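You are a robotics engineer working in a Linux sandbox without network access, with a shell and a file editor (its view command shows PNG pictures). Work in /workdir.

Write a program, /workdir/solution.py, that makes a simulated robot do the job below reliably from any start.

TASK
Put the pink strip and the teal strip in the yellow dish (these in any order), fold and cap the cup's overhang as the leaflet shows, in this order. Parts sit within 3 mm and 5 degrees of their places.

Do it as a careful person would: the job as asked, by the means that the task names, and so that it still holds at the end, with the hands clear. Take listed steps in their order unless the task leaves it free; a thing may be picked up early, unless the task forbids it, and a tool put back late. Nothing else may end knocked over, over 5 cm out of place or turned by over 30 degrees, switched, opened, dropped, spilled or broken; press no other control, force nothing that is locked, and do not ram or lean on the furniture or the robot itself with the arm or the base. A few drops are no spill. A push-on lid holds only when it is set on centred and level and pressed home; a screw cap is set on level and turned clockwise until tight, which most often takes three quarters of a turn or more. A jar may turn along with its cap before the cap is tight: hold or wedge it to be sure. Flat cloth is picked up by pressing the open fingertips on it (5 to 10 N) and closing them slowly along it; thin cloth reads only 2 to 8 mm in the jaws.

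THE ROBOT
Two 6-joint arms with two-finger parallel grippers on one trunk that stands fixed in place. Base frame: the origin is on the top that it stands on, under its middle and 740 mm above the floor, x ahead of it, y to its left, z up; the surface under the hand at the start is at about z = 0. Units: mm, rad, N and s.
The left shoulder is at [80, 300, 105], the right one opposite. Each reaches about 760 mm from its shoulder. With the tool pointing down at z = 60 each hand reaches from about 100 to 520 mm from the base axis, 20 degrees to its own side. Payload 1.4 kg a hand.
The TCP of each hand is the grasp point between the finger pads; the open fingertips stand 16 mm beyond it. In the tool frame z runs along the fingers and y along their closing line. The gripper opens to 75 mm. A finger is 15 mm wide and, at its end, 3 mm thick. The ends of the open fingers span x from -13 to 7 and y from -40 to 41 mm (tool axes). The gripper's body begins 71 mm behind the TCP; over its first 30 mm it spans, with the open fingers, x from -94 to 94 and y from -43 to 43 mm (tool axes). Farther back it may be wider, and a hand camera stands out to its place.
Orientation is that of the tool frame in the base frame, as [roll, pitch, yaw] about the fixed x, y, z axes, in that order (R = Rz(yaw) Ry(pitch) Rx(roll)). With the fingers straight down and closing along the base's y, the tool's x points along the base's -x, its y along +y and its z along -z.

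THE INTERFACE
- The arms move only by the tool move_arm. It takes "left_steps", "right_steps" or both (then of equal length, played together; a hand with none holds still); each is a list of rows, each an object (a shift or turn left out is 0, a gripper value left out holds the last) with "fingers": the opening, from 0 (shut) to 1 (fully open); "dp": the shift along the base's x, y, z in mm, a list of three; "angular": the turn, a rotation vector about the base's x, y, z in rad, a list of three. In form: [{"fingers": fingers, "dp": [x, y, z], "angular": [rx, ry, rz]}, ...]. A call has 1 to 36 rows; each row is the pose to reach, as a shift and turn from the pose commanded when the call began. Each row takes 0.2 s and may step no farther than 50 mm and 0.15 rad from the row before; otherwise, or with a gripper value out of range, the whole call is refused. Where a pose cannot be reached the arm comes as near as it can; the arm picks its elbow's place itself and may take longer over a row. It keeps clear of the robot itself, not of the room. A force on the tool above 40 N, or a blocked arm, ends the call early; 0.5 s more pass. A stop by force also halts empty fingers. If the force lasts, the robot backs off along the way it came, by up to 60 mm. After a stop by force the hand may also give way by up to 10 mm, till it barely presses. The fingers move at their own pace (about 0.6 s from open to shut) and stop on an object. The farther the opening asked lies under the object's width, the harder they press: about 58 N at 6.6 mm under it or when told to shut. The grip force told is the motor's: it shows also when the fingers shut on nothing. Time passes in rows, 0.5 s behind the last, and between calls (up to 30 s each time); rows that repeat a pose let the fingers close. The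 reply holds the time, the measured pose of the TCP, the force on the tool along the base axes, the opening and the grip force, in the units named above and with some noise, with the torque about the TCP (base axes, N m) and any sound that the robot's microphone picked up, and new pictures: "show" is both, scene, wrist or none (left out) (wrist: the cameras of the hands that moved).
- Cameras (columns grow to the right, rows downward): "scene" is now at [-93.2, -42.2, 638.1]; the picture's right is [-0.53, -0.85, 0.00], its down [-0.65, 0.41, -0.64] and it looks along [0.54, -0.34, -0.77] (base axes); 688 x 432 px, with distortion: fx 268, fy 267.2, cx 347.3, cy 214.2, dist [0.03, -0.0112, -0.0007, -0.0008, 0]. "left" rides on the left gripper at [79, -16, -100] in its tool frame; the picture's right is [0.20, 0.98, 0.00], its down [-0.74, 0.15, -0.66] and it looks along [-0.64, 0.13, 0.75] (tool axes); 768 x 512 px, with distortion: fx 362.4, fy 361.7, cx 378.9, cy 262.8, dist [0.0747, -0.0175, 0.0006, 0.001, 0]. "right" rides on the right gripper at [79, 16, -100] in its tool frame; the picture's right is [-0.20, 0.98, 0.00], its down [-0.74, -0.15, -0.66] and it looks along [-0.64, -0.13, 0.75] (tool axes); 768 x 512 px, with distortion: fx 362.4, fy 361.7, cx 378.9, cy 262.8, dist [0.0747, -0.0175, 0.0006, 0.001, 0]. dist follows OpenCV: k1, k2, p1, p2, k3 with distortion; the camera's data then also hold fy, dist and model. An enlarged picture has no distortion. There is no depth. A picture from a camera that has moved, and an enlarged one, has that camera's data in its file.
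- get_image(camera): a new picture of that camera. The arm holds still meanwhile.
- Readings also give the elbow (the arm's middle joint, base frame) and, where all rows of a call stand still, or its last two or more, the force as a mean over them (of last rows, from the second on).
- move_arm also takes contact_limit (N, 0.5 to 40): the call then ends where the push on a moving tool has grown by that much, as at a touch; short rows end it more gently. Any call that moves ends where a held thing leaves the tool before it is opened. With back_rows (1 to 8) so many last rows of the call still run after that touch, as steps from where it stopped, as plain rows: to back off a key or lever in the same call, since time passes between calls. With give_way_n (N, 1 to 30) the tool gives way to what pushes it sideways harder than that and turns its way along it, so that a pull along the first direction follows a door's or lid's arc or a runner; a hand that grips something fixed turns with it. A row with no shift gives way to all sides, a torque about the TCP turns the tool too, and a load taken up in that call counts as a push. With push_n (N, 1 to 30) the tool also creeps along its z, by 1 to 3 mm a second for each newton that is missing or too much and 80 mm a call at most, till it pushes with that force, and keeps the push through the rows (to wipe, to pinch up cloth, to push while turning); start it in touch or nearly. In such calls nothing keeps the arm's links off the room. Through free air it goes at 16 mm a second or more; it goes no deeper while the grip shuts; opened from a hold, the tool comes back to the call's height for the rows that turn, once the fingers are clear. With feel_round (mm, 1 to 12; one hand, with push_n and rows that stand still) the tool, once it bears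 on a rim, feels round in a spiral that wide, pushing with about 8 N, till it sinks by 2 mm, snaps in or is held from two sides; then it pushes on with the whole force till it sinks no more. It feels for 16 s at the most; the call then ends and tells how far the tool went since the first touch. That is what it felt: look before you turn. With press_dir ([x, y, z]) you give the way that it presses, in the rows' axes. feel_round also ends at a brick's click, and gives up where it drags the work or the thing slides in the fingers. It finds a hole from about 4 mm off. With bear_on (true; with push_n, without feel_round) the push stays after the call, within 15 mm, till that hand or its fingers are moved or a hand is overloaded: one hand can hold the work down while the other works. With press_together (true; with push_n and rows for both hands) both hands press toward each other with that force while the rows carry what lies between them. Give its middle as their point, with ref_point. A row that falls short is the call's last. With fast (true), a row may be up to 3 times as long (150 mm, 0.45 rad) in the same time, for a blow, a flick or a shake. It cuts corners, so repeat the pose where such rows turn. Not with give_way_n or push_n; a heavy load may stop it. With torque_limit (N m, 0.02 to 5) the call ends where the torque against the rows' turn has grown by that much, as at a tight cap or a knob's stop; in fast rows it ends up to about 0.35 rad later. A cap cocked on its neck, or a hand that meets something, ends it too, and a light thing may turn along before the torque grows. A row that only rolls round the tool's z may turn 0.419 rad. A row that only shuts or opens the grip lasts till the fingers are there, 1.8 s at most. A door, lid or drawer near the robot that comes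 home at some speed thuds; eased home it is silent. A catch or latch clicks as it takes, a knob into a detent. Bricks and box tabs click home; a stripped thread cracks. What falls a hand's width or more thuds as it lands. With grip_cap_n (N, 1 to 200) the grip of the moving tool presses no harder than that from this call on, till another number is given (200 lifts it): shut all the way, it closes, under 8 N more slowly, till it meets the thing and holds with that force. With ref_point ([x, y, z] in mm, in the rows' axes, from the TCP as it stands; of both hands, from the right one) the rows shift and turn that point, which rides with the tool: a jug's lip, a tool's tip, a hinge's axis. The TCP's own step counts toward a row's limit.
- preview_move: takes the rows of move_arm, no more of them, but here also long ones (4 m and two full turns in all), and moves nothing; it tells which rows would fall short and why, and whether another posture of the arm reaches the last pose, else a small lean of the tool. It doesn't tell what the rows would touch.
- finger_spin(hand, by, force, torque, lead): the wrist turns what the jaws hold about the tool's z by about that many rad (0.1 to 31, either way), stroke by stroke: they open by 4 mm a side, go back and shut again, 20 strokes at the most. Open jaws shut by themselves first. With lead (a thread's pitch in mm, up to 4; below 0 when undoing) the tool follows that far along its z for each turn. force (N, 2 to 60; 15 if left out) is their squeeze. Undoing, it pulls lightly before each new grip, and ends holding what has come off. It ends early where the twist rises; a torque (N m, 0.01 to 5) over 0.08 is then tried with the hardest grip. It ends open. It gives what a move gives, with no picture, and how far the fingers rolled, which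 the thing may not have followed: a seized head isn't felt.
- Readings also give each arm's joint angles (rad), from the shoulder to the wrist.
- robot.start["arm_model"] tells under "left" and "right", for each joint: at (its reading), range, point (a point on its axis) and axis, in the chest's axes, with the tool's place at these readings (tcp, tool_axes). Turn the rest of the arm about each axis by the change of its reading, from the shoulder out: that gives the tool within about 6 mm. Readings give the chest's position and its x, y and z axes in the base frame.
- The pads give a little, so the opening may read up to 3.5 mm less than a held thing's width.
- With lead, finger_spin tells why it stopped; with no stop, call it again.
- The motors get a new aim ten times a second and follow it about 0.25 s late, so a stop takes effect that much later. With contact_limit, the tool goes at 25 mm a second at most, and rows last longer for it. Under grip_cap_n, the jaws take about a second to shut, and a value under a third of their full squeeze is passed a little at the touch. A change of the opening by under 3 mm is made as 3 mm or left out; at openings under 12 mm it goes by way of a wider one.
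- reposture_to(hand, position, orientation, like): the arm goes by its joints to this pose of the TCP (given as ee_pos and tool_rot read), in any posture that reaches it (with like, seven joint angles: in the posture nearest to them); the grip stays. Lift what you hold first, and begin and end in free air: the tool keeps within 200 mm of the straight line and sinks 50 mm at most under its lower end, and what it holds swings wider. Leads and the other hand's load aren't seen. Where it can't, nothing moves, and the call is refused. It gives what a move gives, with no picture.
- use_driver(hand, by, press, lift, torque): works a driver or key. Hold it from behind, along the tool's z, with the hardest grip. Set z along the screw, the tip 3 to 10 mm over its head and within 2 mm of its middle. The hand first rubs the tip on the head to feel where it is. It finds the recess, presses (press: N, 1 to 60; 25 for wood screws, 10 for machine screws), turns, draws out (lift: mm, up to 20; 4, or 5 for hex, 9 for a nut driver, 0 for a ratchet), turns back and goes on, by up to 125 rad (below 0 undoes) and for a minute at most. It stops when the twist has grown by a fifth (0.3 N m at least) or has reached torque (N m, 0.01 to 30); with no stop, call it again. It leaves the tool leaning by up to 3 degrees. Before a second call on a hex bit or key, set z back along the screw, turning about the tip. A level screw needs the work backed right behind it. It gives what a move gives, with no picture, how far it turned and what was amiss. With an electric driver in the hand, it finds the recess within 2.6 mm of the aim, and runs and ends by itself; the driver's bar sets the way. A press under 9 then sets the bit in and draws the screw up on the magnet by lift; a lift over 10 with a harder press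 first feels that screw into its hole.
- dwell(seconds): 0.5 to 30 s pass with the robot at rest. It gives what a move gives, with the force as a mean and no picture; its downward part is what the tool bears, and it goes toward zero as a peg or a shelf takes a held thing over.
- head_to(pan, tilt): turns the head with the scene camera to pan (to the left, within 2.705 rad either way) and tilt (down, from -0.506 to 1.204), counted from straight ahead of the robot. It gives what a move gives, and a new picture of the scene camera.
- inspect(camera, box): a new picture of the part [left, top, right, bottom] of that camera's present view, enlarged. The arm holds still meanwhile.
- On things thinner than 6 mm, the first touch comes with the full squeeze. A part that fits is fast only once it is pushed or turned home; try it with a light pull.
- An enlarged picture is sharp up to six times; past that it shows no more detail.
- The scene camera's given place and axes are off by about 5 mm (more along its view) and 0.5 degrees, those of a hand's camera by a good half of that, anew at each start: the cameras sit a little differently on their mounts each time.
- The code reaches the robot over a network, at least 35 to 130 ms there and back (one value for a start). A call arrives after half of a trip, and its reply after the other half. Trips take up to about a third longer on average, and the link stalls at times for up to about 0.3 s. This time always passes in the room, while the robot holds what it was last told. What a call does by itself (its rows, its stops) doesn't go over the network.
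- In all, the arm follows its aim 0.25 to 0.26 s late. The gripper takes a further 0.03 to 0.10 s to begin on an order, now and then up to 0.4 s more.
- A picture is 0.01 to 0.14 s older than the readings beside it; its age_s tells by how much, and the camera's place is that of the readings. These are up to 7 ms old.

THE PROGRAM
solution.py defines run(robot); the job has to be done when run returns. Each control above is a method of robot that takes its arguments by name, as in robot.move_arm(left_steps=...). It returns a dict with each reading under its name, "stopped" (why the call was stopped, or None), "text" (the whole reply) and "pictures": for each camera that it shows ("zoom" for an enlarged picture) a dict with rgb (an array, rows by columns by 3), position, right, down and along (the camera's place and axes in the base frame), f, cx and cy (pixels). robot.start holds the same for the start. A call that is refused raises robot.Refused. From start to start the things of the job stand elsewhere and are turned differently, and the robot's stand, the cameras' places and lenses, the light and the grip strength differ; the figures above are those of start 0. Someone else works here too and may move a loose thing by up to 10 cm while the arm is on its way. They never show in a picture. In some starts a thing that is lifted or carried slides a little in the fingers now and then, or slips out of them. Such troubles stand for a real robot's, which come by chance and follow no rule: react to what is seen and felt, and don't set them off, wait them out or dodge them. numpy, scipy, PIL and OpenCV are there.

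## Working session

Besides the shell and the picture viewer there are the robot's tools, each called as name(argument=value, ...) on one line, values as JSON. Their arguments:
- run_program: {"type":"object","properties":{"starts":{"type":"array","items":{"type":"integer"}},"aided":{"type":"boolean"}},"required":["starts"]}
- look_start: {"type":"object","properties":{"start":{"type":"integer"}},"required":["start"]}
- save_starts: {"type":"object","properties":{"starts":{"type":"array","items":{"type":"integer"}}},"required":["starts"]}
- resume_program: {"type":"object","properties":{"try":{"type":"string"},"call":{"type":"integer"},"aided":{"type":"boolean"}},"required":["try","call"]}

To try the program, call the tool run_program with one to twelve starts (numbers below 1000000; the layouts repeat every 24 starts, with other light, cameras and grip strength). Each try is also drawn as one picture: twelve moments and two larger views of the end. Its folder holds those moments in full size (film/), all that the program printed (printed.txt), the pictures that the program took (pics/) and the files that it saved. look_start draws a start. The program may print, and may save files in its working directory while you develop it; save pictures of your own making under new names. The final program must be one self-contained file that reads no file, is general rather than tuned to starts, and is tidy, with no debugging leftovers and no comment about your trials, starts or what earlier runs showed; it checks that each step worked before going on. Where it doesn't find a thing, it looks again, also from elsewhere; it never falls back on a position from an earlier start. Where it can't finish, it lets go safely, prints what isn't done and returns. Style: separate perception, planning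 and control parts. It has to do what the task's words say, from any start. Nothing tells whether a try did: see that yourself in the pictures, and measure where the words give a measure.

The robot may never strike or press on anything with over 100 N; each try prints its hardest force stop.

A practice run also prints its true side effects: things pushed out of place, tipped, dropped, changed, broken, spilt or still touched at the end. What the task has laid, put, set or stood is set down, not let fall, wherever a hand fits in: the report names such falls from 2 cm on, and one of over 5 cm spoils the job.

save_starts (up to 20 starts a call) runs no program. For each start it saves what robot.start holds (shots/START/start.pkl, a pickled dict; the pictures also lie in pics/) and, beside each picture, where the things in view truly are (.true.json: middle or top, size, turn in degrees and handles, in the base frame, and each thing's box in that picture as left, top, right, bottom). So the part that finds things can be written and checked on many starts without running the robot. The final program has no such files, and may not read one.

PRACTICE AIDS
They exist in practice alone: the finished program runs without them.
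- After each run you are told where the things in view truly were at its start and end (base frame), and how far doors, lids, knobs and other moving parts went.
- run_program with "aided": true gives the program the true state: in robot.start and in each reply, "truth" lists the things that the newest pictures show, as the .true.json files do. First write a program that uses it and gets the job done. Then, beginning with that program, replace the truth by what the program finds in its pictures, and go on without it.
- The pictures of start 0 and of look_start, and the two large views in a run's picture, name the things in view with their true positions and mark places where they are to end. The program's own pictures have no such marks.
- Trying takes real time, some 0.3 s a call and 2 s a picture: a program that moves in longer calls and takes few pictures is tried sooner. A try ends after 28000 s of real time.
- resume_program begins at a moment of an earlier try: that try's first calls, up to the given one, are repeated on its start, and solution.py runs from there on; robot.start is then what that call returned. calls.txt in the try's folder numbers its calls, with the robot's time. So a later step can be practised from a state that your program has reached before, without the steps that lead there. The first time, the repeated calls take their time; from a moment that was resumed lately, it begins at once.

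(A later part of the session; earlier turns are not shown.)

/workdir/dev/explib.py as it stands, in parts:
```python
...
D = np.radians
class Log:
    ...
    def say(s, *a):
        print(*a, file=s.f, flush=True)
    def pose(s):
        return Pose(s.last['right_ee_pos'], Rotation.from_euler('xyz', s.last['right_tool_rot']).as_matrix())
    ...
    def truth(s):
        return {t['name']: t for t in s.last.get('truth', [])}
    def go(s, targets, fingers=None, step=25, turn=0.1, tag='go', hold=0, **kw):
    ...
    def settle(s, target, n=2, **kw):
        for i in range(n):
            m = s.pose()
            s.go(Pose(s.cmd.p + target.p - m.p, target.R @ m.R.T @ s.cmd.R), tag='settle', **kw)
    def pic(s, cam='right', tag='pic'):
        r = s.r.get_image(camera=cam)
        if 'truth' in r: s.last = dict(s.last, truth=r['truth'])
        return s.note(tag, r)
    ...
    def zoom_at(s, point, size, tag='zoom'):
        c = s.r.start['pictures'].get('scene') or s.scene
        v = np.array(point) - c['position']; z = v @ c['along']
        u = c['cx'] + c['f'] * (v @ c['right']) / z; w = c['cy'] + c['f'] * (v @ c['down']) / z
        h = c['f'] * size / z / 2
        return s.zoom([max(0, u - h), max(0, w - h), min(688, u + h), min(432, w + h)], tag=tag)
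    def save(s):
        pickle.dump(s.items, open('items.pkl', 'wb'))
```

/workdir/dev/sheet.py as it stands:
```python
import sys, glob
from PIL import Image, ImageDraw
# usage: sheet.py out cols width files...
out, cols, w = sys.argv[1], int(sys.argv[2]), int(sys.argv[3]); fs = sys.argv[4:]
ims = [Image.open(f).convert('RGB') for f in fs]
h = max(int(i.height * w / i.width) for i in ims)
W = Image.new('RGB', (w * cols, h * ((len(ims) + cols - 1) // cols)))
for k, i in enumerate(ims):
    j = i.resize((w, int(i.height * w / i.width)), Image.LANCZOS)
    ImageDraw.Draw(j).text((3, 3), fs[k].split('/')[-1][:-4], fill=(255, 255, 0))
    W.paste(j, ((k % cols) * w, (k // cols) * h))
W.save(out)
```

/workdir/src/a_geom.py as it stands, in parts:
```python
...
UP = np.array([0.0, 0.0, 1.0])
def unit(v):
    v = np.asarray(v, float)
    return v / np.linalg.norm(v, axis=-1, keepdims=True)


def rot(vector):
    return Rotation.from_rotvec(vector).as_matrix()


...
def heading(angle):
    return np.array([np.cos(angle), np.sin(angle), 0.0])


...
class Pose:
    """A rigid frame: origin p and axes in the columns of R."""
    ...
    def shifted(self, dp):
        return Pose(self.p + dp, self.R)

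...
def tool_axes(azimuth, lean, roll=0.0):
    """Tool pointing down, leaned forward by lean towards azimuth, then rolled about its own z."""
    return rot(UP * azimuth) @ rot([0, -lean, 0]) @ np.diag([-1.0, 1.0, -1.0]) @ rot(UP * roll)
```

```bash
cd /workdir; cat > src/b_kin.py <<'EOF'


# ---------------------------------------------------------------- the right arm

ARM_BASE = np.array([60.0, -300.0, 0.0])
SHOULDER = np.array([20.0, 0.0, 105.0])
UPPER_ARM = np.array([0.0, 0.0, 264.0])
FOREARM = np.array([-60.0, 0.0, 245.3])
WRIST = np.array([0.0, 0.0, 73.9])
HAND = np.array([44.0, 0.0, 166.4])
JOINT_LOW = np.array([-2.5, -1.5, 0.30, -1.50, 0.12, -2.02])
JOINT_HIGH = np.array([2.5, 2.0, 2.95, 1.50, 3.02, 2.02])
FULL_OPENING = 75.0


def axis_turn(axis, angle):
    c, s = np.cos(angle), np.sin(angle)
    i, j = (axis + 1) % 3, (axis + 2) % 3
    matrix = np.eye(3)
    matrix[i, i], matrix[i, j], matrix[j, i], matrix[j, j] = c, -s, s, c
    return matrix


def link_frames(q):
    """Frames of upper arm, forearm, wrist and tool at the joint angles q."""
    swing = axis_turn(2, q[0])
    upper = Pose(ARM_BASE + swing @ SHOULDER, swing @ axis_turn(1, q[1]))
    fore = Pose(upper(UPPER_ARM), swing @ axis_turn(1, q[1] + q[2]))
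    wrist = Pose(fore(FOREARM), swing @ axis_turn(1, q[1] + q[2] + q[3]))
    axes = wrist.R @ axis_turn(0, q[4] - np.pi / 2) @ axis_turn(2, q[5])
    return upper, fore, wrist, Pose(wrist(WRIST) + axes @ HAND, axes)


def tool_at(q):
    return link_frames(q)[3]


def joints_for(tool, slack=0.0):
    """Joint angles (elbow up) that give this tool pose, or None if it is out of reach."""
    centre = tool.p - tool.R @ HAND - ARM_BASE
    q0 = np.arctan2(centre[1], centre[0])
    swing = axis_turn(2, q0)
    axes = swing.T @ tool.R
    pitch = np.arctan2(axes[0, 2], axes[2, 2]) % (2 * np.pi)
    q4 = np.pi / 2 - np.arcsin(np.clip(axes[1, 2], -1, 1))
    rest = (axis_turn(1, pitch) @ axis_turn(0, q4 - np.pi / 2)).T @ axes
    span = swing.T @ centre - SHOULDER - axis_turn(1, pitch) @ WRIST
    a, b = UPPER_ARM[2], np.linalg.norm(FOREARM)
    cosine = (span @ span - a * a - b * b) / (2 * a * b)
    if abs(cosine) > 1:
        return None
    bend = np.arccos(cosine)
    q1 = np.arctan2(span[0], span[2]) - np.arctan2(b * np.sin(bend), a + b * cosine)
    q2 = bend - np.arctan2(FOREARM[0], FOREARM[2])
    q = np.array([q0, q1, q2, pitch - q1 - q2, q4, np.arctan2(rest[1, 0], rest[0, 0])])
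    return q if np.all(q >= JOINT_LOW - slack) and np.all(q <= JOINT_HIGH + slack) else None


def bearing(point):
    """The azimuth of a point as seen from the arm's base."""
    return np.arctan2(point[1] - ARM_BASE[1], point[0] - ARM_BASE[0])
EOF
cat > build.sh <<'EOF'
#!/bin/bash
# usage: build.sh exp/x.py
cd /workdir; cat src/a_geom.py src/b_kin.py dev/explib.py $1 > solution.py; python3 -m py_compile solution.py
EOF
cat > exp/e3.py <<'EOF'
def axes(z, x):
    z = unit(z); x = unit(x - z * (x @ z)); return np.array([x, np.cross(z, x), z]).T
def run(robot):
    L = Log(robot)
    try:
        T = L.truth(); sc = robot.start['pictures']['scene']
        cup = Pose(T['slim cup']['centre'], rot(UP * D(T['wooden cup rest']['yaw'])))
        p = np.array([400, -420, 200.]); v = unit(p - sc['position'])
        L.go(Pose([380, -380, 150], tool_axes(D(-15), D(10))))
        z = np.array([.5, 0, -1.]); z = z - v * (z @ v)
        for x in (np.cross(v, z), v):
            P = Pose(p, axes(z, x)); L.say(joints_for(P))
            if joints_for(P) is None: P = Pose(p, axes(z, -x)); L.say(joints_for(P))
            L.go(P, fingers=0.0); L.zoom_at(L.pose()([0, 0, -60]), 200); L.zoom_at(L.pose()([0, 0, 0]), 70)
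        L.pic()
        R = axes(-UP, cup.R @ [0, -1, 0])
        g = cup([-63, -5, 49])
        L.go(Pose([300, -280, 140], tool_axes(D(10), D(0), D(-40))), fingers=0.35)
        L.go(Pose(g + [0, 0, 35], R), show='wrist')
        L.go(Pose(g, R), step=8); L.settle(Pose(g, R), 1, show='wrist')
        L.zoom_at(cup([0, 0, 50]), 200)
        L.go(L.cmd, fingers=0, hold=4, show='wrist')
        tg = cup.R @ unit([121, -14, 0])
        for k in range(1, 6):
            s = 27 * k
            L.go(Pose(g + tg * s + UP * s, rot(cup.R @ [0, -1, 0] * D(6 * k)) @ R), step=4, show='wrist')
            L.zoom_at(cup([0, 0, 70]), 260)
            T = L.truth(); L.say({k: (T[k]['centre'], T[k]['yaw'], T[k]['tilt']) for k in ('slim cup', 'pink strip', 'wooden cup rest') if k in T})
    finally:
        L.save()
EOF
./build.sh exp/e3.py
```

```text
(no output)
```

run_program(starts=[12], aided=true)

```text
start 12: the program ran to its end; ended at 32 s after 24 calls; force stops 0; side effects: af pink is still touched; picture: runs/007_start12/film.png
truly, at the start (base frame, mm): pink strip middle [266.0, -208.0, 84.0], turned -20.0 degrees; dish top [675.0, -120.0, 12.0], turned 12.0 degrees; teal strip middle [281.0, -179.0, 82.0], turned 174.0 degrees; purple cup peg middle [475.0, -161.0, 91.0], turned -93.0 degrees; slim cup middle [267.0, -195.0, 50.0], turned -103.0 degrees; gold foot cap middle [755.0, -275.0, 14.0], turned 90.0 degrees; fifth vinyl tab middle [350.0, -224.0, 73.0], turned to -4.0 degrees (shut 90.0, open 0.0); sixth vinyl tab middle [347.0, -237.0, 60.0], turned to -4.0 degrees (shut 90.0, open 0.0); fourth vinyl tab middle [354.0, -205.0, 73.0], turned to -4.0 degrees (shut 90.0, open 0.0); seventh vinyl tab middle [347.0, -237.0, 41.0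], turned to -4.0 degrees (shut 90.0, open 0.0); third vinyl tab middle [357.0, -192.0, 60.0], turned to -4.0 degrees (shut 90.0, open 0.0); eighth vinyl tab middle [350.0, -224.0, 27.0], turned to -4.0 degrees (shut 90.0, open 0.0); second vinyl tab middle [357.0, -192.0, 41.0], turned to -4.0 degrees (shut 90.0, open 0.0); first vinyl tab middle [354.0, -205.0, 27.0], turned to -4.0 degrees (shut 90.0, open 0.0); wooden cup rest middle [272.0, -196.0, 23.0], turned -13.0 degrees; leaflet middle [585.0, 144.0, 133.0], turned -15.0 degrees
truly, at the end (base frame, mm): pink strip middle [394.0, -246.0, 235.0], turned -13.0 degrees; dish top [675.0, -120.0, 12.0], turned 12.0 degrees; teal strip middle [291.0, -176.0, 77.0], turned 173.0 degrees; purple cup peg middle [475.0, -161.0, 91.0], turned -93.0 degrees; slim cup middle [275.0, -197.0, 49.0], turned -103.0 degrees; gold foot cap middle [755.0, -275.0, 14.0], turned 90.0 degrees; fifth vinyl tab middle [360.0, -221.0, 74.0], turned to -4.0 degrees (shut 90.0, open 0.0); fourth vinyl tab middle [364.0, -203.0, 70.0], turned to -4.0 degrees (shut 90.0, open 0.0); sixth vinyl tab middle [356.0, -237.0, 63.0], turned to -4.0 degrees (shut 90.0, open 0.0); third vinyl tab middle [367.0, -192.0, 54.0], turned to -4.0 degrees (shut 90.0, open 0.0); seventh vinyl tab middle [356.0, -240.0, 45.0], turned to -4.0 degrees (shut 90.0, open 0.0); second vinyl tab middle [366.0, -196.0, 36.0], turned to -4.0 degrees (shut 90.0, open 0.0); eighth vinyl tab middle [358.0, -230.0, 29.0], turned to -4.0 degrees (shut 90.0, open 0.0); first vinyl tab middle [362.0, -212.0, 25.0], turned to -4.0 degrees (shut 90.0, open 0.0); wooden cup rest middle [272.0, -196.0, 23.0], turned -13.0 degrees; leaflet middle [585.0, 144.0, 133.0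], turned -15.0 degrees
truly, parts that move: fifth vinyl tab turns from 90 (shut) to 0 (open) degrees: -4 at the start, -4 to -4 on the way, -4 at the end; sixth vinyl tab turns from 90 (shut) to 0 (open) degrees: -4 at the start, -4 to -4 on the way, -4 at the end; fourth vinyl tab turns from 90 (shut) to 0 (open) degrees: -4 at the start, -4 to -4 on the way, -4 at the end; seventh vinyl tab turns from 90 (shut) to 0 (open) degrees: -4 at the start, -4 to -4 on the way, -4 at the end; third vinyl tab turns from 90 (shut) to 0 (open) degrees: -4 at the start, -4 to -4 on the way, -4 at the end; eighth vinyl tab turns from 90 (shut) to 0 (open) degrees: -4 at the start, -4 to -4 on the way, -4 at the end; second vinyl tab turns from 90 (shut) to 0 (open) degrees: -4 at the start, -4 to -4 on the way, -4 at the end; first vinyl tab turns from 90 (shut) to 0 (open) degrees: -4 at the start, -4 to -4 on the way, -4 at the end
```

```bash
cd /workdir; tail -n 16 runs/007_start12/log.txt | cut -c1-200; Z=($(ls runs/007_start12/pics/*zoom.png)); W=($(ls runs/007_start12/pics/*right.png)); python3 dev/sheet.py view/a.png 2 600 ${Z[@]:0:4};  python3 dev/sheet.py view/b.png 3 460 ${Z[@]:4} ${W[@]:3:3} ${W[@]:6:3}
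```

```text
5 go t 8.3 p [ 399.9 -420.9  200.3] err [-0.1 -0.9  0.3] [-0.1  0.2  0.1] F [2.1, 0.0, 1.8] w 0.0 41.7  
9 go t 12.5 p [ 300.5 -279.6  140. ] err [0.5 0.4 0. ] [ 0.1  0.1 -0. ] F [-3.4, -0.7, -1.9] w 25.9 0.0  
10 go t 14.3 p [ 203.7 -187.3  133.6] err [-0.8 -1.6 -0.4] [ 0.   0.2 -0.2] F [1.8, 0.7, 1.7] w 25.9 0.0  
11 go t 15.9 p [ 203.2 -186.1   98.4] err [-1.3 -0.4 -0.6] [ 0.1  0.3 -0.2] F [2.3, 0.7, 1.3] w 25.9 0.0  
12 settle t 16.6 p [ 204.  -185.6   98.7] err [-1.8 -0.3 -0.9] [-0.1  0.3  0. ] F [0.0, -0.7, 0.3] w 25.9 0.0  
14 go t 18.5 p [ 205.8 -187.6  101. ] err [ 0.  -2.3  1.4] [-0.9 -0.4 -1.3] F [-2.1, -0.3, 7.1] w 3.4 53.9  
15 go t 21.1 p [ 229.3 -195.9  125.5] err [-0.6 -1.1 -0.5] [-0.   0.3 -0.2] F [-0.7, 0.5, -1.5] w 0.5 53.8  
{'slim cup': ([275.0, -197.0, 49.0], -103.0, 90), 'pink strip': ([289.0, -211.0, 100.0], -13.0, 26), 'wooden cup rest': ([272.0, -196.0, 23.0], -13.0, 0)}
17 go t 23.8 p [ 255.6 -204.2  152.7] err [ 0.2 -0.4 -0.3] [-0.1  0.2 -0.2] F [-2.8, -2.6, -3.0] w 0.5 54.3  
{'slim cup': ([275.0, -197.0, 49.0], -103.0, 90), 'pink strip': ([317.0, -220.0, 134.0], -13.0, 24), 'wooden cup rest': ([272.0, -196.0, 23.0], -13.0, 0)}
19 go t 26.5 p [ 280.1 -212.7  179.2] err [-0.7  0.2 -0.8] [ 0.2  0.2 -0.2] F [-1.8, -0.9, -1.8] w 0.5 54.0  
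{'slim cup': ([275.0, -197.0, 49.0], -103.0, 90), 'pink strip': ([343.0, -228.0, 168.0], -13.0, 23), 'wooden cup rest': ([272.0, -196.0, 23.0], -13.0, 0)}
21 go t 29.2 p [ 305.9 -222.5  206.4] err [-0.3 -0.6 -0.6] [ 0.3  0.2 -0. ] F [-1.5, -0.3, -1.4] w 0.5 53.8  
{'slim cup': ([275.0, -197.0, 49.0], -103.0, 90), 'pink strip': ([369.0, -237.0, 202.0], -13.0, 24), 'wooden cup rest': ([272.0, -196.0, 23.0], -13.0, 0)}
23 go t 31.9 p [ 330.1 -231.9  233. ] err [-1.6 -0.9 -1. ] [ 0.2  0.2 -0.3] F [0.6, 1.2, 1.2] w 0.5 53.9  
{'slim cup': ([275.0, -197.0, 49.0], -103.0, 90), 'pink strip': ([394.0, -246.0, 235.0], -13.0, 26), 'wooden cup rest': ([272.0, -196.0, 23.0], -13.0, 0)}
```

View /workdir/view/a.png

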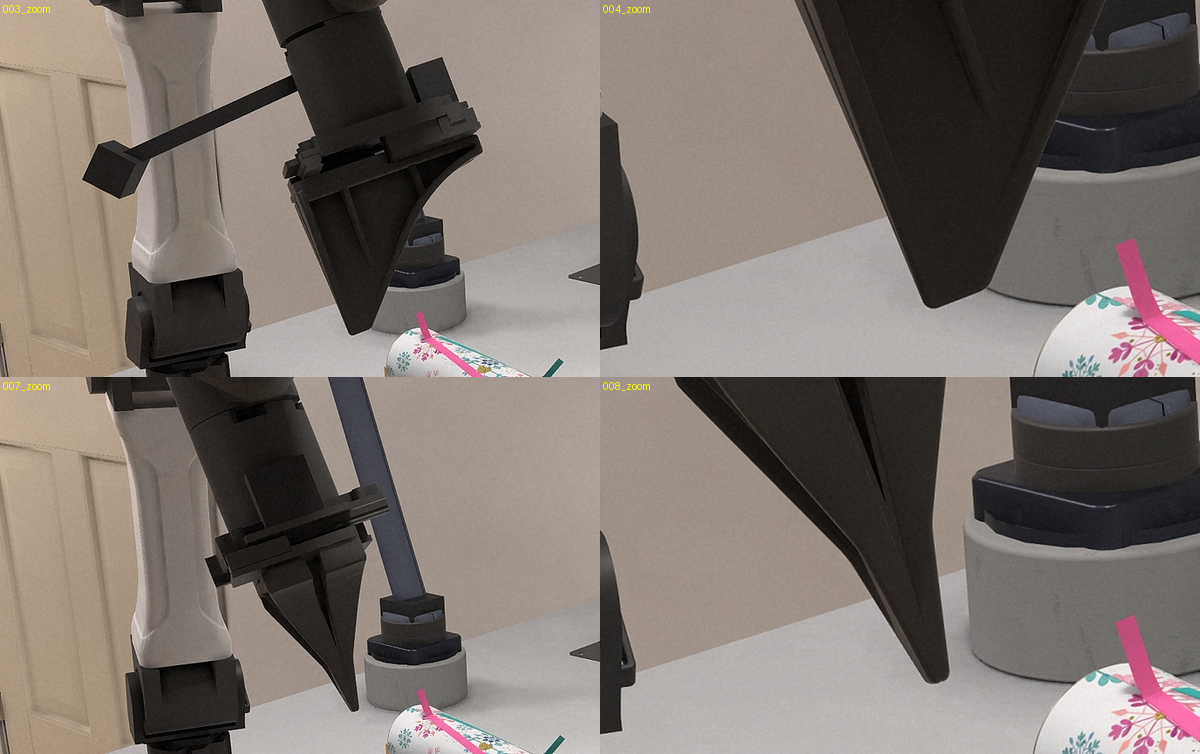

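View /workdir/view/b.png

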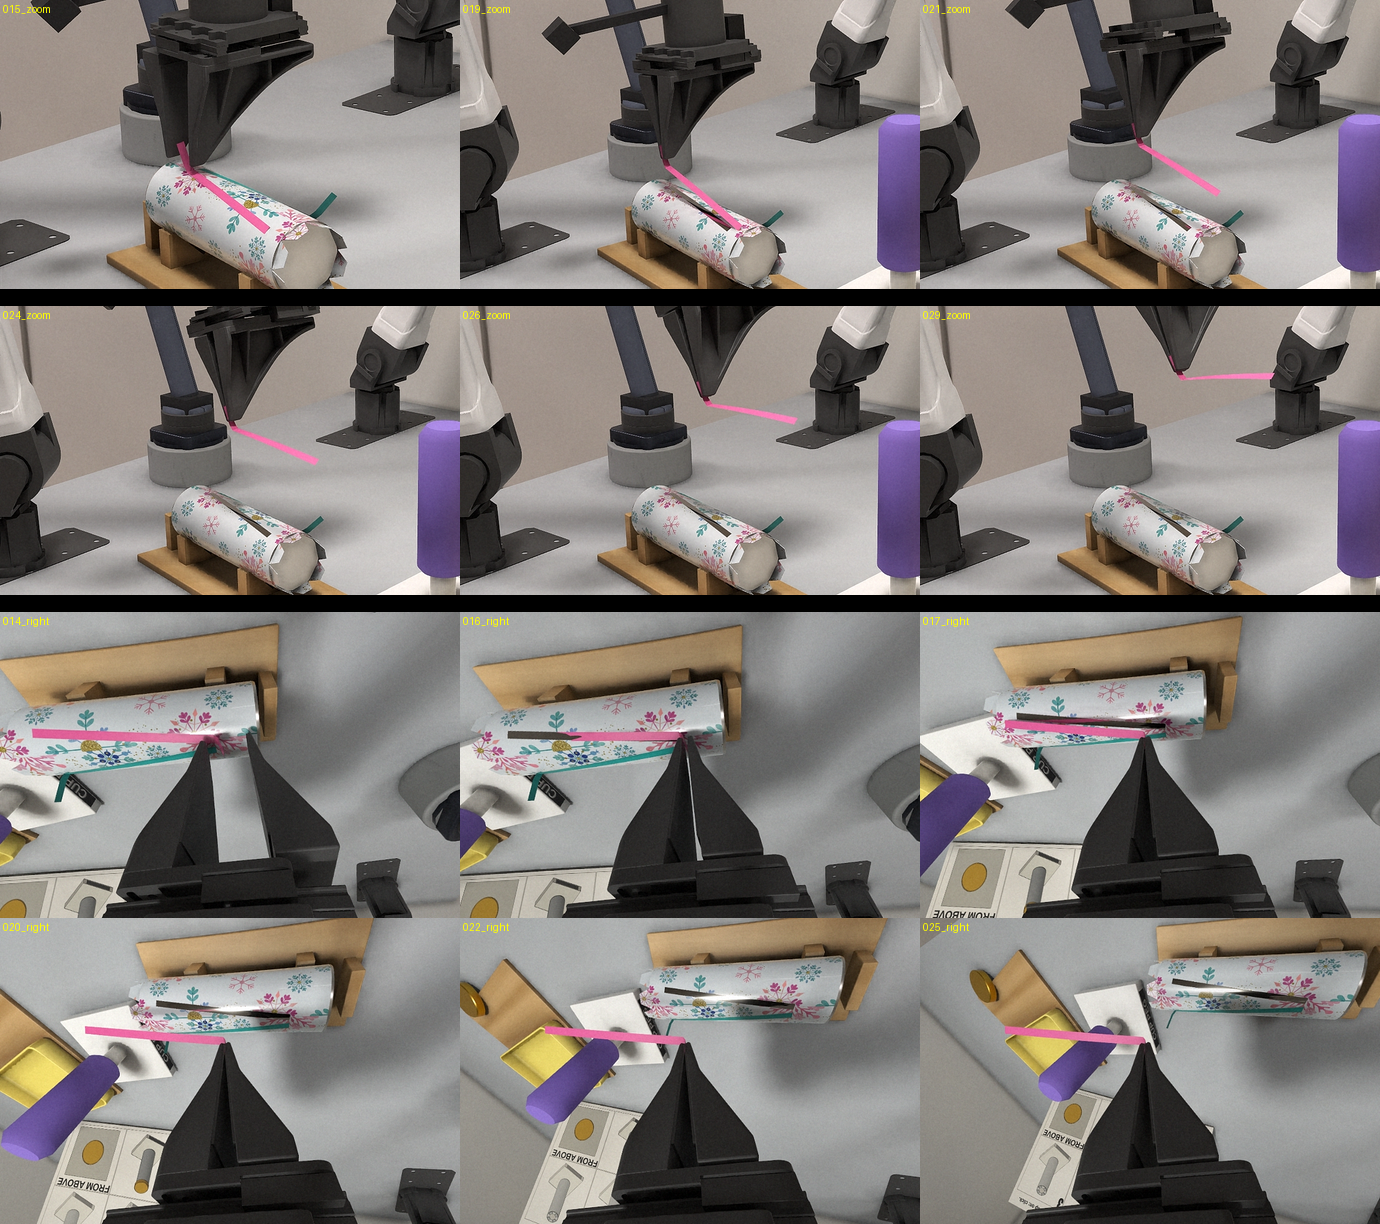

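```bash
cd /workdir
cat >> dev/explib.py <<'EOF'
def axes(z, x):
    z = unit(z); x = unit(x - z * (x @ z)); return np.array([x, np.cross(z, x), z]).T
def brief(L, *names):
    T = L.truth(); L.say({k: (T[k]['centre'], T[k].get('yaw'), T[k].get('tilt')) for k in names if k in T})
def tabs(L):
    L.say({k.split()[0]: (t['now'], t['pivot']) for k, t in L.truth().items() if 'tab' in k})
EOF
cat > exp/e4.py <<'EOF'
DQ = np.array([0, 0, 0, 0, 0, D(-4.3)])
def rd(P): return tool_at(joints_for(P, 0.2) - DQ)
def run(robot):
    L = Log(robot)
    try:
        T = L.truth()
        cup = Pose(T['slim cup']['centre'], rot(UP * D(T['wooden cup rest']['yaw'])))
        peg = np.array(T['purple cup peg']['centre']) * [1, 1, 0]
        for name, x0, a0, x1, a1, gam in (('pink strip', -58, -.12, 64, -.72, 0), ('teal strip', 62, .73, -58, .15, 25)):
            rad = np.array([0, np.sin(a0), np.cos(a0)]); t = unit([x1 - x0, 27 * (a1 - a0) * np.cos(a0), -27 * (a1 - a0) * np.sin(a0)])
            u = -np.sin(D(19)) * t + np.cos(D(19)) * rad; n = np.cos(D(19)) * t + np.sin(D(19)) * rad
            grip = cup(np.array([x0, 0, 0]) + rad * 27 + u * 14); u = cup.R @ u; n = cup.R @ n
            z = rot(n * np.sign(n[0]) * D(gam)) @ -u; x = np.cross(n, z); x *= -np.sign(x[1])
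            P = Pose(grip - z * 8, axes(z, x)); L.say(name, joints_for(P), z)
            L.go(Pose([290, -230, 150], tool_axes(D(20), D(0), D(-40))), fingers=0.3)
            L.go(rd(P.shifted(-z * 35)))
            L.go(rd(P), step=8); L.settle(rd(P), 1, show='wrist')
            L.zoom_at(cup([0, 0, 40]), 150)
            L.go(L.cmd, fingers=0, hold=4, show='wrist'); brief(L, name, 'slim cup')
            for k in range(4):
                L.go(L.cmd.shifted(cup.R @ rad * (2 if k < 3 else 40)), step=4, show='wrist' if k in (2, 3) else None); brief(L, name, 'slim cup')
            L.zoom_at(cup([0, 0, 60]), 200)
            L.go(Pose([300, -60, 130], tool_axes(D(45), D(5), D(-45))))
            L.go(Pose([300 - 100 * (gam > 0), -30, 60], tool_axes(D(45), D(5), D(-45))))
            L.go(L.cmd, fingers=0.4, hold=3)
            L.go(L.cmd.shifted([0, 0, 80]), show='wrist'); brief(L, name, 'slim cup')
        L.pic('scene'); T = L.truth(); cup.p = np.array(T['slim cup']['centre'], float)
        R = cup.R @ tool_axes(0, D(-15)); P = Pose(cup([22, 0, 0]), R); L.say(joints_for(P))
        L.go(rd(Pose(cup([22, 0, 80]), cup.R @ tool_axes(0, D(-5)))), fingers=1, show='wrist')
        L.go(rd(P), step=10); L.settle(rd(P), 1, show='wrist')
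        L.go(L.cmd, fingers=0, hold=4, show='wrist'); brief(L, 'slim cup')
        L.go(rd(Pose(cup([22, 0, 80]), cup.R @ tool_axes(0, D(-5)))), step=10, show='wrist'); brief(L, 'slim cup')
        L.go(rd(Pose([400, -290, 220], tool_axes(D(0), D(40)))))
        b = bearing(peg); R = tool_axes(b, D(75))
        L.go(rd(Pose(peg + heading(b - np.pi / 2) * 75 + [0, 0, 200], R)), show='both'); brief(L, 'slim cup')
        L.go(rd(Pose(peg + heading(b - np.pi / 2) * 75 + [0, 0, 300], R)))
        P = Pose(peg + [0, 0, 300], R)
        L.go(rd(P)); L.settle(rd(P), 1, show='both'); brief(L, 'slim cup'); tabs(L)
        L.zoom_at(peg + [0, 0, 200], 300)
    finally:
        L.save()
EOF
./build.sh exp/e4.py
```

```text
(no output)
```

run_program(starts=[12], aided=true)

```text
start 12: the program crashed; ended at 23 s after 16 calls; force stops 0; side effects: none; picture: runs/008_start12/film.png
truly, at the start (base frame, mm): pink strip middle [266.0, -208.0, 84.0], turned -20.0 degrees; dish top [675.0, -120.0, 12.0], turned 12.0 degrees; teal strip middle [281.0, -179.0, 82.0], turned 174.0 degrees; purple cup peg middle [475.0, -161.0, 91.0], turned -93.0 degrees; slim cup middle [267.0, -195.0, 50.0], turned -103.0 degrees; gold foot cap middle [755.0, -275.0, 14.0], turned 90.0 degrees; fifth vinyl tab middle [350.0, -224.0, 73.0], turned to -4.0 degrees (shut 90.0, open 0.0); sixth vinyl tab middle [347.0, -237.0, 60.0], turned to -4.0 degrees (shut 90.0, open 0.0); fourth vinyl tab middle [354.0, -205.0, 73.0], turned to -4.0 degrees (shut 90.0, open 0.0); seventh vinyl tab middle [347.0, -237.0, 41.0], turned to -4.0 degrees (shut 90.0, open 0.0); third vinyl tab middle [357.0, -192.0, 60.0], turned to -4.0 degrees (shut 90.0, open 0.0); eighth vinyl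 tab middle [350.0, -224.0, 27.0], turned to -4.0 degrees (shut 90.0, open 0.0); second vinyl tab middle [357.0, -192.0, 41.0], turned to -4.0 degrees (shut 90.0, open 0.0); first vinyl tab middle [354.0, -205.0, 27.0], turned to -4.0 degrees (shut 90.0, open 0.0); wooden cup rest middle [272.0, -196.0, 23.0], turned -13.0 degrees; leaflet middle [585.0, 144.0, 133.0], turned -15.0 degrees
truly, at the end (base frame, mm): pink strip middle [361.0, -28.0, 10.0], turned -1.0 degrees; dish top [675.0, -120.0, 12.0], turned 12.0 degrees; teal strip middle [280.0, -179.0, 82.0], turned 174.0 degrees; purple cup peg middle [475.0, -161.0, 91.0], turned -93.0 degrees; slim cup middle [265.0, -194.0, 50.0], turned -103.0 degrees; gold foot cap middle [755.0, -275.0, 14.0], turned 90.0 degrees; fifth vinyl tab middle [349.0, -223.0, 73.0], turned to -4.0 degrees (shut 90.0, open 0.0); fourth vinyl tab middle [353.0, -204.0, 73.0], turned to -4.0 degrees (shut 90.0, open 0.0); sixth vinyl tab middle [346.0, -237.0, 60.0], turned to -4.0 degrees (shut 90.0, open 0.0); third vinyl tab middle [356.0, -191.0, 60.0], turned to -4.0 degrees (shut 90.0, open 0.0); seventh vinyl tab middle [346.0, -237.0, 41.0], turned to -4.0 degrees (shut 90.0, open 0.0); second vinyl tab middle [356.0, -191.0, 40.0], turned to -4.0 degrees (shut 90.0, open 0.0); first vinyl tab middle [353.0, -205.0, 27.0], turned to -4.0 degrees (shut 90.0, open 0.0); wooden cup rest middle [272.0, -196.0, 23.0], turned -13.0 degrees; leaflet middle [585.0, 144.0, 133.0], turned -15.0 degrees; yellow dish middle [675.0, -120.0, 23.0], turned 12.0 degrees
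truly, parts that move: fifth vinyl tab turns from 90 (shut) to 0 (open) degrees: -4 at the start, -4 to -4 on the way, -4 at the end; sixth vinyl tab turns from 90 (shut) to 0 (open) degrees: -4 at the start, -4 to -4 on the way, -4 at the end; fourth vinyl tab turns from 90 (shut) to 0 (open) degrees: -4 at the start, -4 to -4 on the way, -4 at the end; seventh vinyl tab turns from 90 (shut) to 0 (open) degrees: -4 at the start, -4 to -4 on the way, -4 at the end; third vinyl tab turns from 90 (shut) to 0 (open) degrees: -4 at the start, -4 to -4 on the way, -4 at the end; eighth vinyl tab turns from 90 (shut) to 0 (open) degrees: -4 at the start, -4 to -4 on the way, -4 at the end; second vinyl tab turns from 90 (shut) to 0 (open) degrees: -4 at the start, -4 to -4 on the way, -4 at the end; first vinyl tab turns from 90 (shut) to 0 (open) degrees: -4 at the start, -4 to -4 on the way, -4 at the end
Traceback (most recent call last):
  File "solution.py", line 206, in run
    L.go(rd(P.shifted(-z * 35)))
         ~~^^^^^^^^^^^^^^^^^^^^
  File "solution.py", line 192, in rd
    def rd(P): return tool_at(joints_for(P, 0.2) - DQ)
                              ~~~~~~~~~~~~~~~~~~~^~~~
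TypeError: unsupported operand type(s) for -: 'NoneType' and 'float'
```

```bash
cd /workdir; cut -c1-170 runs/008_start12/log.txt | tail -n 24; python3 dev/sheet.py view/a.png 3 460 runs/008_start12/pics/*zoom.png $(ls runs/008_start12/pics/*right.png | sed -n 2,5p)
```

```text
pink strip [ 0.98913324 -0.38171715  2.26189671  1.07465053  1.85260941 -0.22941972] [ 0.33035489 -0.00376694 -0.94384928]
1 go t 2.8 p [ 290.9 -229.6  150.5] err [0.9 0.4 0.5] [ 0.2 -0.2 -0.2] F [4.1, 0.9, 2.5] w 22.9 0.0  
2 go t 4.4 p [ 186.6 -184.9  130.3] err [-1.5 -1.3  0.7] [0.2 0.1 0.1] F [1.5, 0.9, 1.6] w 22.9 0.1  
3 go t 6.0 p [ 199.2 -184.6   97.9] err [-0.4 -0.9  1.3] [ 0.2 -0.2 -0.1] F [-0.7, 0.0, 1.6] w 22.9 0.0  
4 settle t 6.8 p [ 199.3 -184.2   96.3] err [-0.8 -1.4  1.1] [-0.2 -0.1 -0.2] F [-0.2, -1.1, 5.2] w 22.9 0.1  
6 go t 8.7 p [ 199.7 -184.7   95.9] err [-0.4 -1.9  0.7] [-0.3 -0.1 -0.4] F [-0.1, 0.7, 1.8] w 0.5 53.6  
{'pink strip': ([258.0, -211.0, 86.0], -26.0, 29), 'slim cup': ([265.0, -194.0, 50.0], -103.0, 90)}
7 go t 9.5 p [ 199.7 -184.3   97.3] err [-0.3 -1.3  0.1] [-0.2 -0.1 -0.3] F [1.0, 0.7, -0.7] w 0.5 54.0  
{'pink strip': ([258.0, -211.0, 87.0], -26.0, 29), 'slim cup': ([265.0, -194.0, 50.0], -103.0, 90)}
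8 go t 10.3 p [ 199.8 -183.8   99.5] err [-0.2 -0.6  0.3] [-0.2 -0.2 -0.3] F [0.0, -0.9, -0.6] w 0.5 54.1  
{'pink strip': ([258.0, -210.0, 89.0], -26.0, 29), 'slim cup': ([265.0, -194.0, 50.0], -103.0, 90)}
9 go t 11.1 p [ 200.  -183.6  100.9] err [ 0.1 -0.1 -0.3] [-0.1 -0.3 -0.3] F [1.0, 0.3, -1.6] w 0.5 54.2  
{'pink strip': ([258.0, -210.0, 91.0], -26.0, 29), 'slim cup': ([265.0, -194.0, 50.0], -103.0, 90)}
10 go t 13.7 p [ 199.6 -188.2  140. ] err [ 0.8 -0.1 -0.9] [-0.1 -0.3 -0.3] F [-1.2, -1.1, -1.7] w 0.5 53.8  
{'pink strip': ([257.0, -214.0, 130.0], -25.0, 29), 'slim cup': ([265.0, -194.0, 50.0], -103.0, 90)}
12 go t 15.8 p [300.8 -60.7 129.8] err [ 0.8 -0.7 -0.2] [-0.2 -0.3 -0.1] F [-3.4, -3.2, -2.6] w 0.5 54.3  
13 go t 17.1 p [300.1 -30.4  61.5] err [ 0.1 -0.4  1.5] [-0.2 -0.   0.1] F [-0.3, 1.0, 1.1] w 0.5 53.2  
14 go t 18.7 p [300.  -30.7  61.1] err [ 0.  -0.7  1.1] [-0.3 -0.   0.1] F [1.2, 0.9, 1.1] w 29.5 0.0  
15 go t 20.1 p [300.4 -30.8 140.2] err [ 0.4 -0.8  0.2] [-0.  -0.2  0.2] F [-2.0, -4.1, -2.6] w 29.5 0.1  
{'pink strip': ([361.0, -28.0, 10.0], -1.0, 17), 'slim cup': ([265.0, -194.0, 50.0], -103.0, 90)}
teal strip None [-0.40307577 -0.20214578 -0.89256205]
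16 go t 22.5 p [ 290.9 -229.8  149.6] err [ 0.9  0.2 -0.4] [-0.1 -0.1  0. ] F [4.4, 2.8, 2.4] w 22.7 0.1  
```

View /workdir/view/a.png

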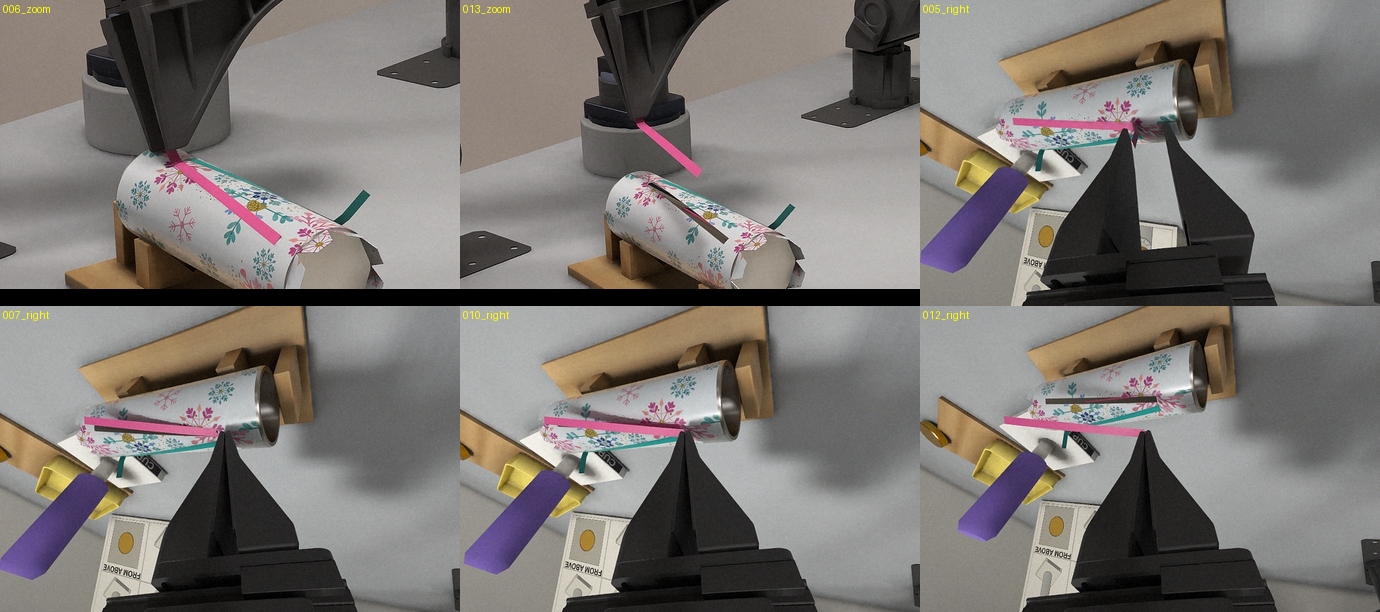

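```bash
cd /workdir
python3 - <<'EOF'
import re
s=open('/workdir/exp/e4.py').read()
s=s.replace("(('pink strip', -58, -.12, 64, -.72, 0), ('teal strip', 62, .73, -58, .15, 25))","(('teal strip', 62, .73, -58, .15, 55),)").replace("u * 14","u * 17").replace("-z * 35","-z * 15")
s=s.replace("        T = L.truth()\n        cup","        L.pic('scene'); T = L.truth(); L.scene = L.items[-1][2]['pictures']['scene']\n        cup")
open('/workdir/exp/e4.py','w').write(s)
EOF
./build.sh exp/e4.py; cat runs/008_start12/calls.txt | tail -3 | cut -c1-150
```

```text
14 18.7 s move_arm
15 20.1 s move_arm
16 22.5 s move_arm
```

resume_program(try="008_start12", call=16, aided=true)

```text
start 12: the program ran to its end; ended at 61 s after 28 calls; force stops 0; side effects: af cup is still touched; teal strip was let fall 4 cm into its place; picture: runs/009_start12/film.png
truly, at the start (base frame, mm): pink strip middle [266.0, -208.0, 84.0], turned -20.0 degrees; dish top [675.0, -120.0, 12.0], turned 12.0 degrees; teal strip middle [281.0, -179.0, 82.0], turned 174.0 degrees; purple cup peg middle [475.0, -161.0, 91.0], turned -93.0 degrees; slim cup middle [267.0, -195.0, 50.0], turned -103.0 degrees; gold foot cap middle [755.0, -275.0, 14.0], turned 90.0 degrees; fifth vinyl tab middle [350.0, -224.0, 73.0], turned to -4.0 degrees (shut 90.0, open 0.0); sixth vinyl tab middle [347.0, -237.0, 60.0], turned to -4.0 degrees (shut 90.0, open 0.0); fourth vinyl tab middle [354.0, -205.0, 73.0], turned to -4.0 degrees (shut 90.0, open 0.0); seventh vinyl tab middle [347.0, -237.0, 41.0], turned to -4.0 degrees (shut 90.0, open 0.0); third vinyl tab middle [357.0, -192.0, 60.0], turned to -4.0 degrees (shut 90.0, open 0.0); eighth vinyl tab middle [350.0, -224.0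, 27.0], turned to -4.0 degrees (shut 90.0, open 0.0); second vinyl tab middle [357.0, -192.0, 41.0], turned to -4.0 degrees (shut 90.0, open 0.0); first vinyl tab middle [354.0, -205.0, 27.0], turned to -4.0 degrees (shut 90.0, open 0.0); wooden cup rest middle [272.0, -196.0, 23.0], turned -13.0 degrees; leaflet middle [585.0, 144.0, 133.0], turned -15.0 degrees
truly, at the end (base frame, mm): pink strip middle [361.0, -28.0, 10.0], turned -1.0 degrees; dish top [675.0, -120.0, 12.0], turned 12.0 degrees; teal strip middle [161.0, -87.0, 3.0], turned -166.0 degrees; purple cup peg middle [475.0, -161.0, 91.0], turned -93.0 degrees; slim cup middle [473.0, -160.0, 273.0], turned -70.0 degrees; gold foot cap middle [755.0, -275.0, 14.0], turned 90.0 degrees; eighth vinyl tab middle [499.0, -159.0, 361.0], turned to -4.0 degrees (shut 90.0, open 0.0); seventh vinyl tab middle [491.0, -177.0, 361.0], turned to -4.0 degrees (shut 90.0, open 0.0); second vinyl tab middle [475.0, -133.0, 360.0], turned to -4.0 degrees (shut 90.0, open 0.0); sixth vinyl tab middle [472.0, -183.0, 361.0], turned to -4.0 degrees (shut 90.0, open 0.0); third vinyl tab middle [457.0, -139.0, 361.0], turned to -4.0 degrees (shut 90.0, open 0.0); fourth vinyl tab middle [449.0, -157.0, 361.0], turned to -4.0 degrees (shut 90.0, open 0.0); leaflet middle [585.0, 144.0, 133.0], turned -15.0 degrees; yellow dish middle [675.0, -120.0, 23.0], turned 12.0 degrees; wooden cup rest middle [273.0, -193.0, 23.0], turned -13.0 degrees; small pine board middle [684.0, -165.0, 4.0], turned 12.0 degrees
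truly, parts that move: fifth vinyl tab turns from 90 (shut) to 0 (open) degrees: -4 at the start, -4 to -4 on the way, -4 at the end; sixth vinyl tab turns from 90 (shut) to 0 (open) degrees: -4 at the start, -4 to -4 on the way, -4 at the end; fourth vinyl tab turns from 90 (shut) to 0 (open) degrees: -4 at the start, -4 to -4 on the way, -4 at the end; seventh vinyl tab turns from 90 (shut) to 0 (open) degrees: -4 at the start, -4 to -4 on the way, -4 at the end; third vinyl tab turns from 90 (shut) to 0 (open) degrees: -4 at the start, -4 to -4 on the way, -4 at the end; eighth vinyl tab turns from 90 (shut) to 0 (open) degrees: -4 at the start, -4 to -4 on the way, -4 at the end; second vinyl tab turns from 90 (shut) to 0 (open) degrees: -4 at the start, -4 to -4 on the way, -4 at the end; first vinyl tab turns from 90 (shut) to 0 (open) degrees: -4 at the start, -4 to -4 on the way, -4 at the end
```

```bash
cd /workdir; cut -c1-200 runs/009_start12/log.txt | sed -n '3,11p;17,40p'; W=($(ls runs/009_start12/pics/*right.png)); python3 dev/sheet.py view/a.png 3 460 runs/009_start12/pics/*zoom.png ${W[@]: -6}; cat runs/009_start12/calls.txt | tail -2
```

```text
3 go t 24.8 p [ 339.4 -186.2  103.6] err [-0.4 -0.2 -0.5] [ 0.   0.1 -0.2] F [-4.2, -0.2, -1.3] w 22.7 0.0  
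4 go t 25.8 p [ 335.3 -182.1   89.6] err [-1.  -0.4 -0.5] [-0.1  0.3  0.2] F [4.0, 1.0, 1.1] w 22.7 0.0  
5 settle t 26.6 p [ 336.5 -182.2   89.8] err [-0.9 -0.8 -0.9] [-0.1  0.3  0.1] F [0.4, 0.6, -1.1] w 22.7 0.0  
7 go t 28.5 p [ 337.7 -181.5   90.1] err [ 0.3 -0.1 -0.6] [-0.  -0.3  0.3] F [3.1, -0.1, 0.2] w 0.4 54.4  
{'teal strip': ([279.0, -181.0, 88.0], 177.0, 23), 'slim cup': ([262.0, -193.0, 50.0], -103.0, 90)}
8 go t 29.3 p [ 337.8 -181.6   91.6] err [ 0.1 -1.5 -0.6] [-0.  -0.3  0.3] F [-1.1, -0.8, -1.2] w 0.4 53.9  
{'teal strip': ([279.0, -181.0, 89.0], 177.0, 23), 'slim cup': ([262.0, -193.0, 50.0], -103.0, 90)}
9 go t 30.1 p [ 337.2 -181.    92.4] err [-0.8 -2.2 -1.3] [-0.1 -0.3  0.3] F [1.3, 0.2, -1.4] w 0.4 54.2  
{'teal strip': ([278.0, -181.0, 90.0], 177.0, 23), 'slim cup': ([262.0, -193.0, 50.0], -103.0, 90)}
14 go t 37.4 p [197.6 -30.4  61.1] err [-2.4 -0.4  1.1] [ 0.1  0.2 -0.2] F [2.0, 4.5, 0.3] w 0.4 53.8  
15 go t 39.0 p [197.9 -30.   60.9] err [-2.1  0.   0.9] [ 0.1  0.4 -0.1] F [0.2, 0.8, -0.3] w 30.4 0.1  
16 go t 40.3 p [198.  -30.8 140.5] err [-2.  -0.8  0.5] [0.1 0.2 0. ] F [-0.9, -3.7, -2.4] w 30.4 0.1  
{'teal strip': ([161.0, -87.0, 3.0], -166.0, 104), 'slim cup': ([262.0, -193.0, 50.0], -103.0, 90)}
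[0.26360057 0.297555   1.86121629 1.21491998 1.44857265 0.47622786]
18 go t 44.9 p [ 283.9 -195.4  129.7] err [-0.4 -0.6 -0.3] [-0.  -0.3  0.3] F [2.9, 0.9, 1.3] w 74.9 0.1  
19 go t 47.3 p [ 282.9 -195.    49.9] err [-1.4 -0.2 -0.1] [-0.2 -0.3  0.1] F [-3.8, -0.7, 0.2] w 74.9 0.0  
20 settle t 48.1 p [ 285.9 -195.1   49.7] err [ 0.2 -0.6 -0.3] [ 0.2 -0.4 -0.2] F [-2.9, -0.4, -1.0] w 74.9 0.0  
21 go t 49.9 p [ 285.9 -195.9   50.2] err [ 0.2 -1.4  0.2] [-0.2 -0.1 -0. ] F [-1.7, -0.4, 0.4] w 53.5 53.9  
{'slim cup': ([263.0, -191.0, 50.0], -103.0, 90)}
22 go t 52.1 p [ 285.7 -195.8  128.6] err [ 1.4 -1.  -1.4] [ 0.2 -0.5 -0.2] F [-0.6, -1.0, -2.8] w 53.5 53.4  
{'slim cup': ([263.0, -191.0, 124.0], -103.0, 80)}
23 go t 54.5 p [ 395.  -287.7  218.1] err [-5.1 -1.  -2. ] [ 0.2  1.2 -0.3] F [2.2, 1.4, 0.9] w 53.5 53.8  
24 go t 56.5 p [ 494.2 -229.9  193.4] err [-3.6 -0.9 -6.7] [ 0.1  1.7 -0.3] F [0.4, -1.0, -0.2] w 53.5 54.0  
{'slim cup': ([493.0, -232.0, 168.0], -71.0, 2)}
25 go t 58.1 p [ 493.5 -229.6  293.3] err [-4.3 -0.6 -6.8] [0.2 1.7 0. ] F [-5.4, -0.7, -5.6] w 53.5 54.1  
26 go t 59.3 p [ 469.6 -159.2  291.5] err [-4.4 -1.3 -8.6] [-0.6  1.9  0.3] F [3.9, 1.0, 2.1] w 53.5 54.4  
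27 settle t 60.2 p [ 473.6 -158.   299.6] err [-4.8 -1.5 -9.1] [-0.6  2.   0.2] F [2.6, 0.8, 1.0] w 53.5 53.1  
{'slim cup': ([473.0, -160.0, 273.0], -70.0, 1)}
{'eighth': (-4.0, [498.0, -159.0, 356.0]), 'seventh': (-4.0, [490.0, -176.0, 356.0]), 'second': (-4.0, [475.0, -133.0, 356.0]), 'sixth': (-4.0, [472.0, -183.0, 357.0]), 'third': (-4.0, [457.0, -140.0,
43 60.2 s move_arm
44 60.5 s inspect
```

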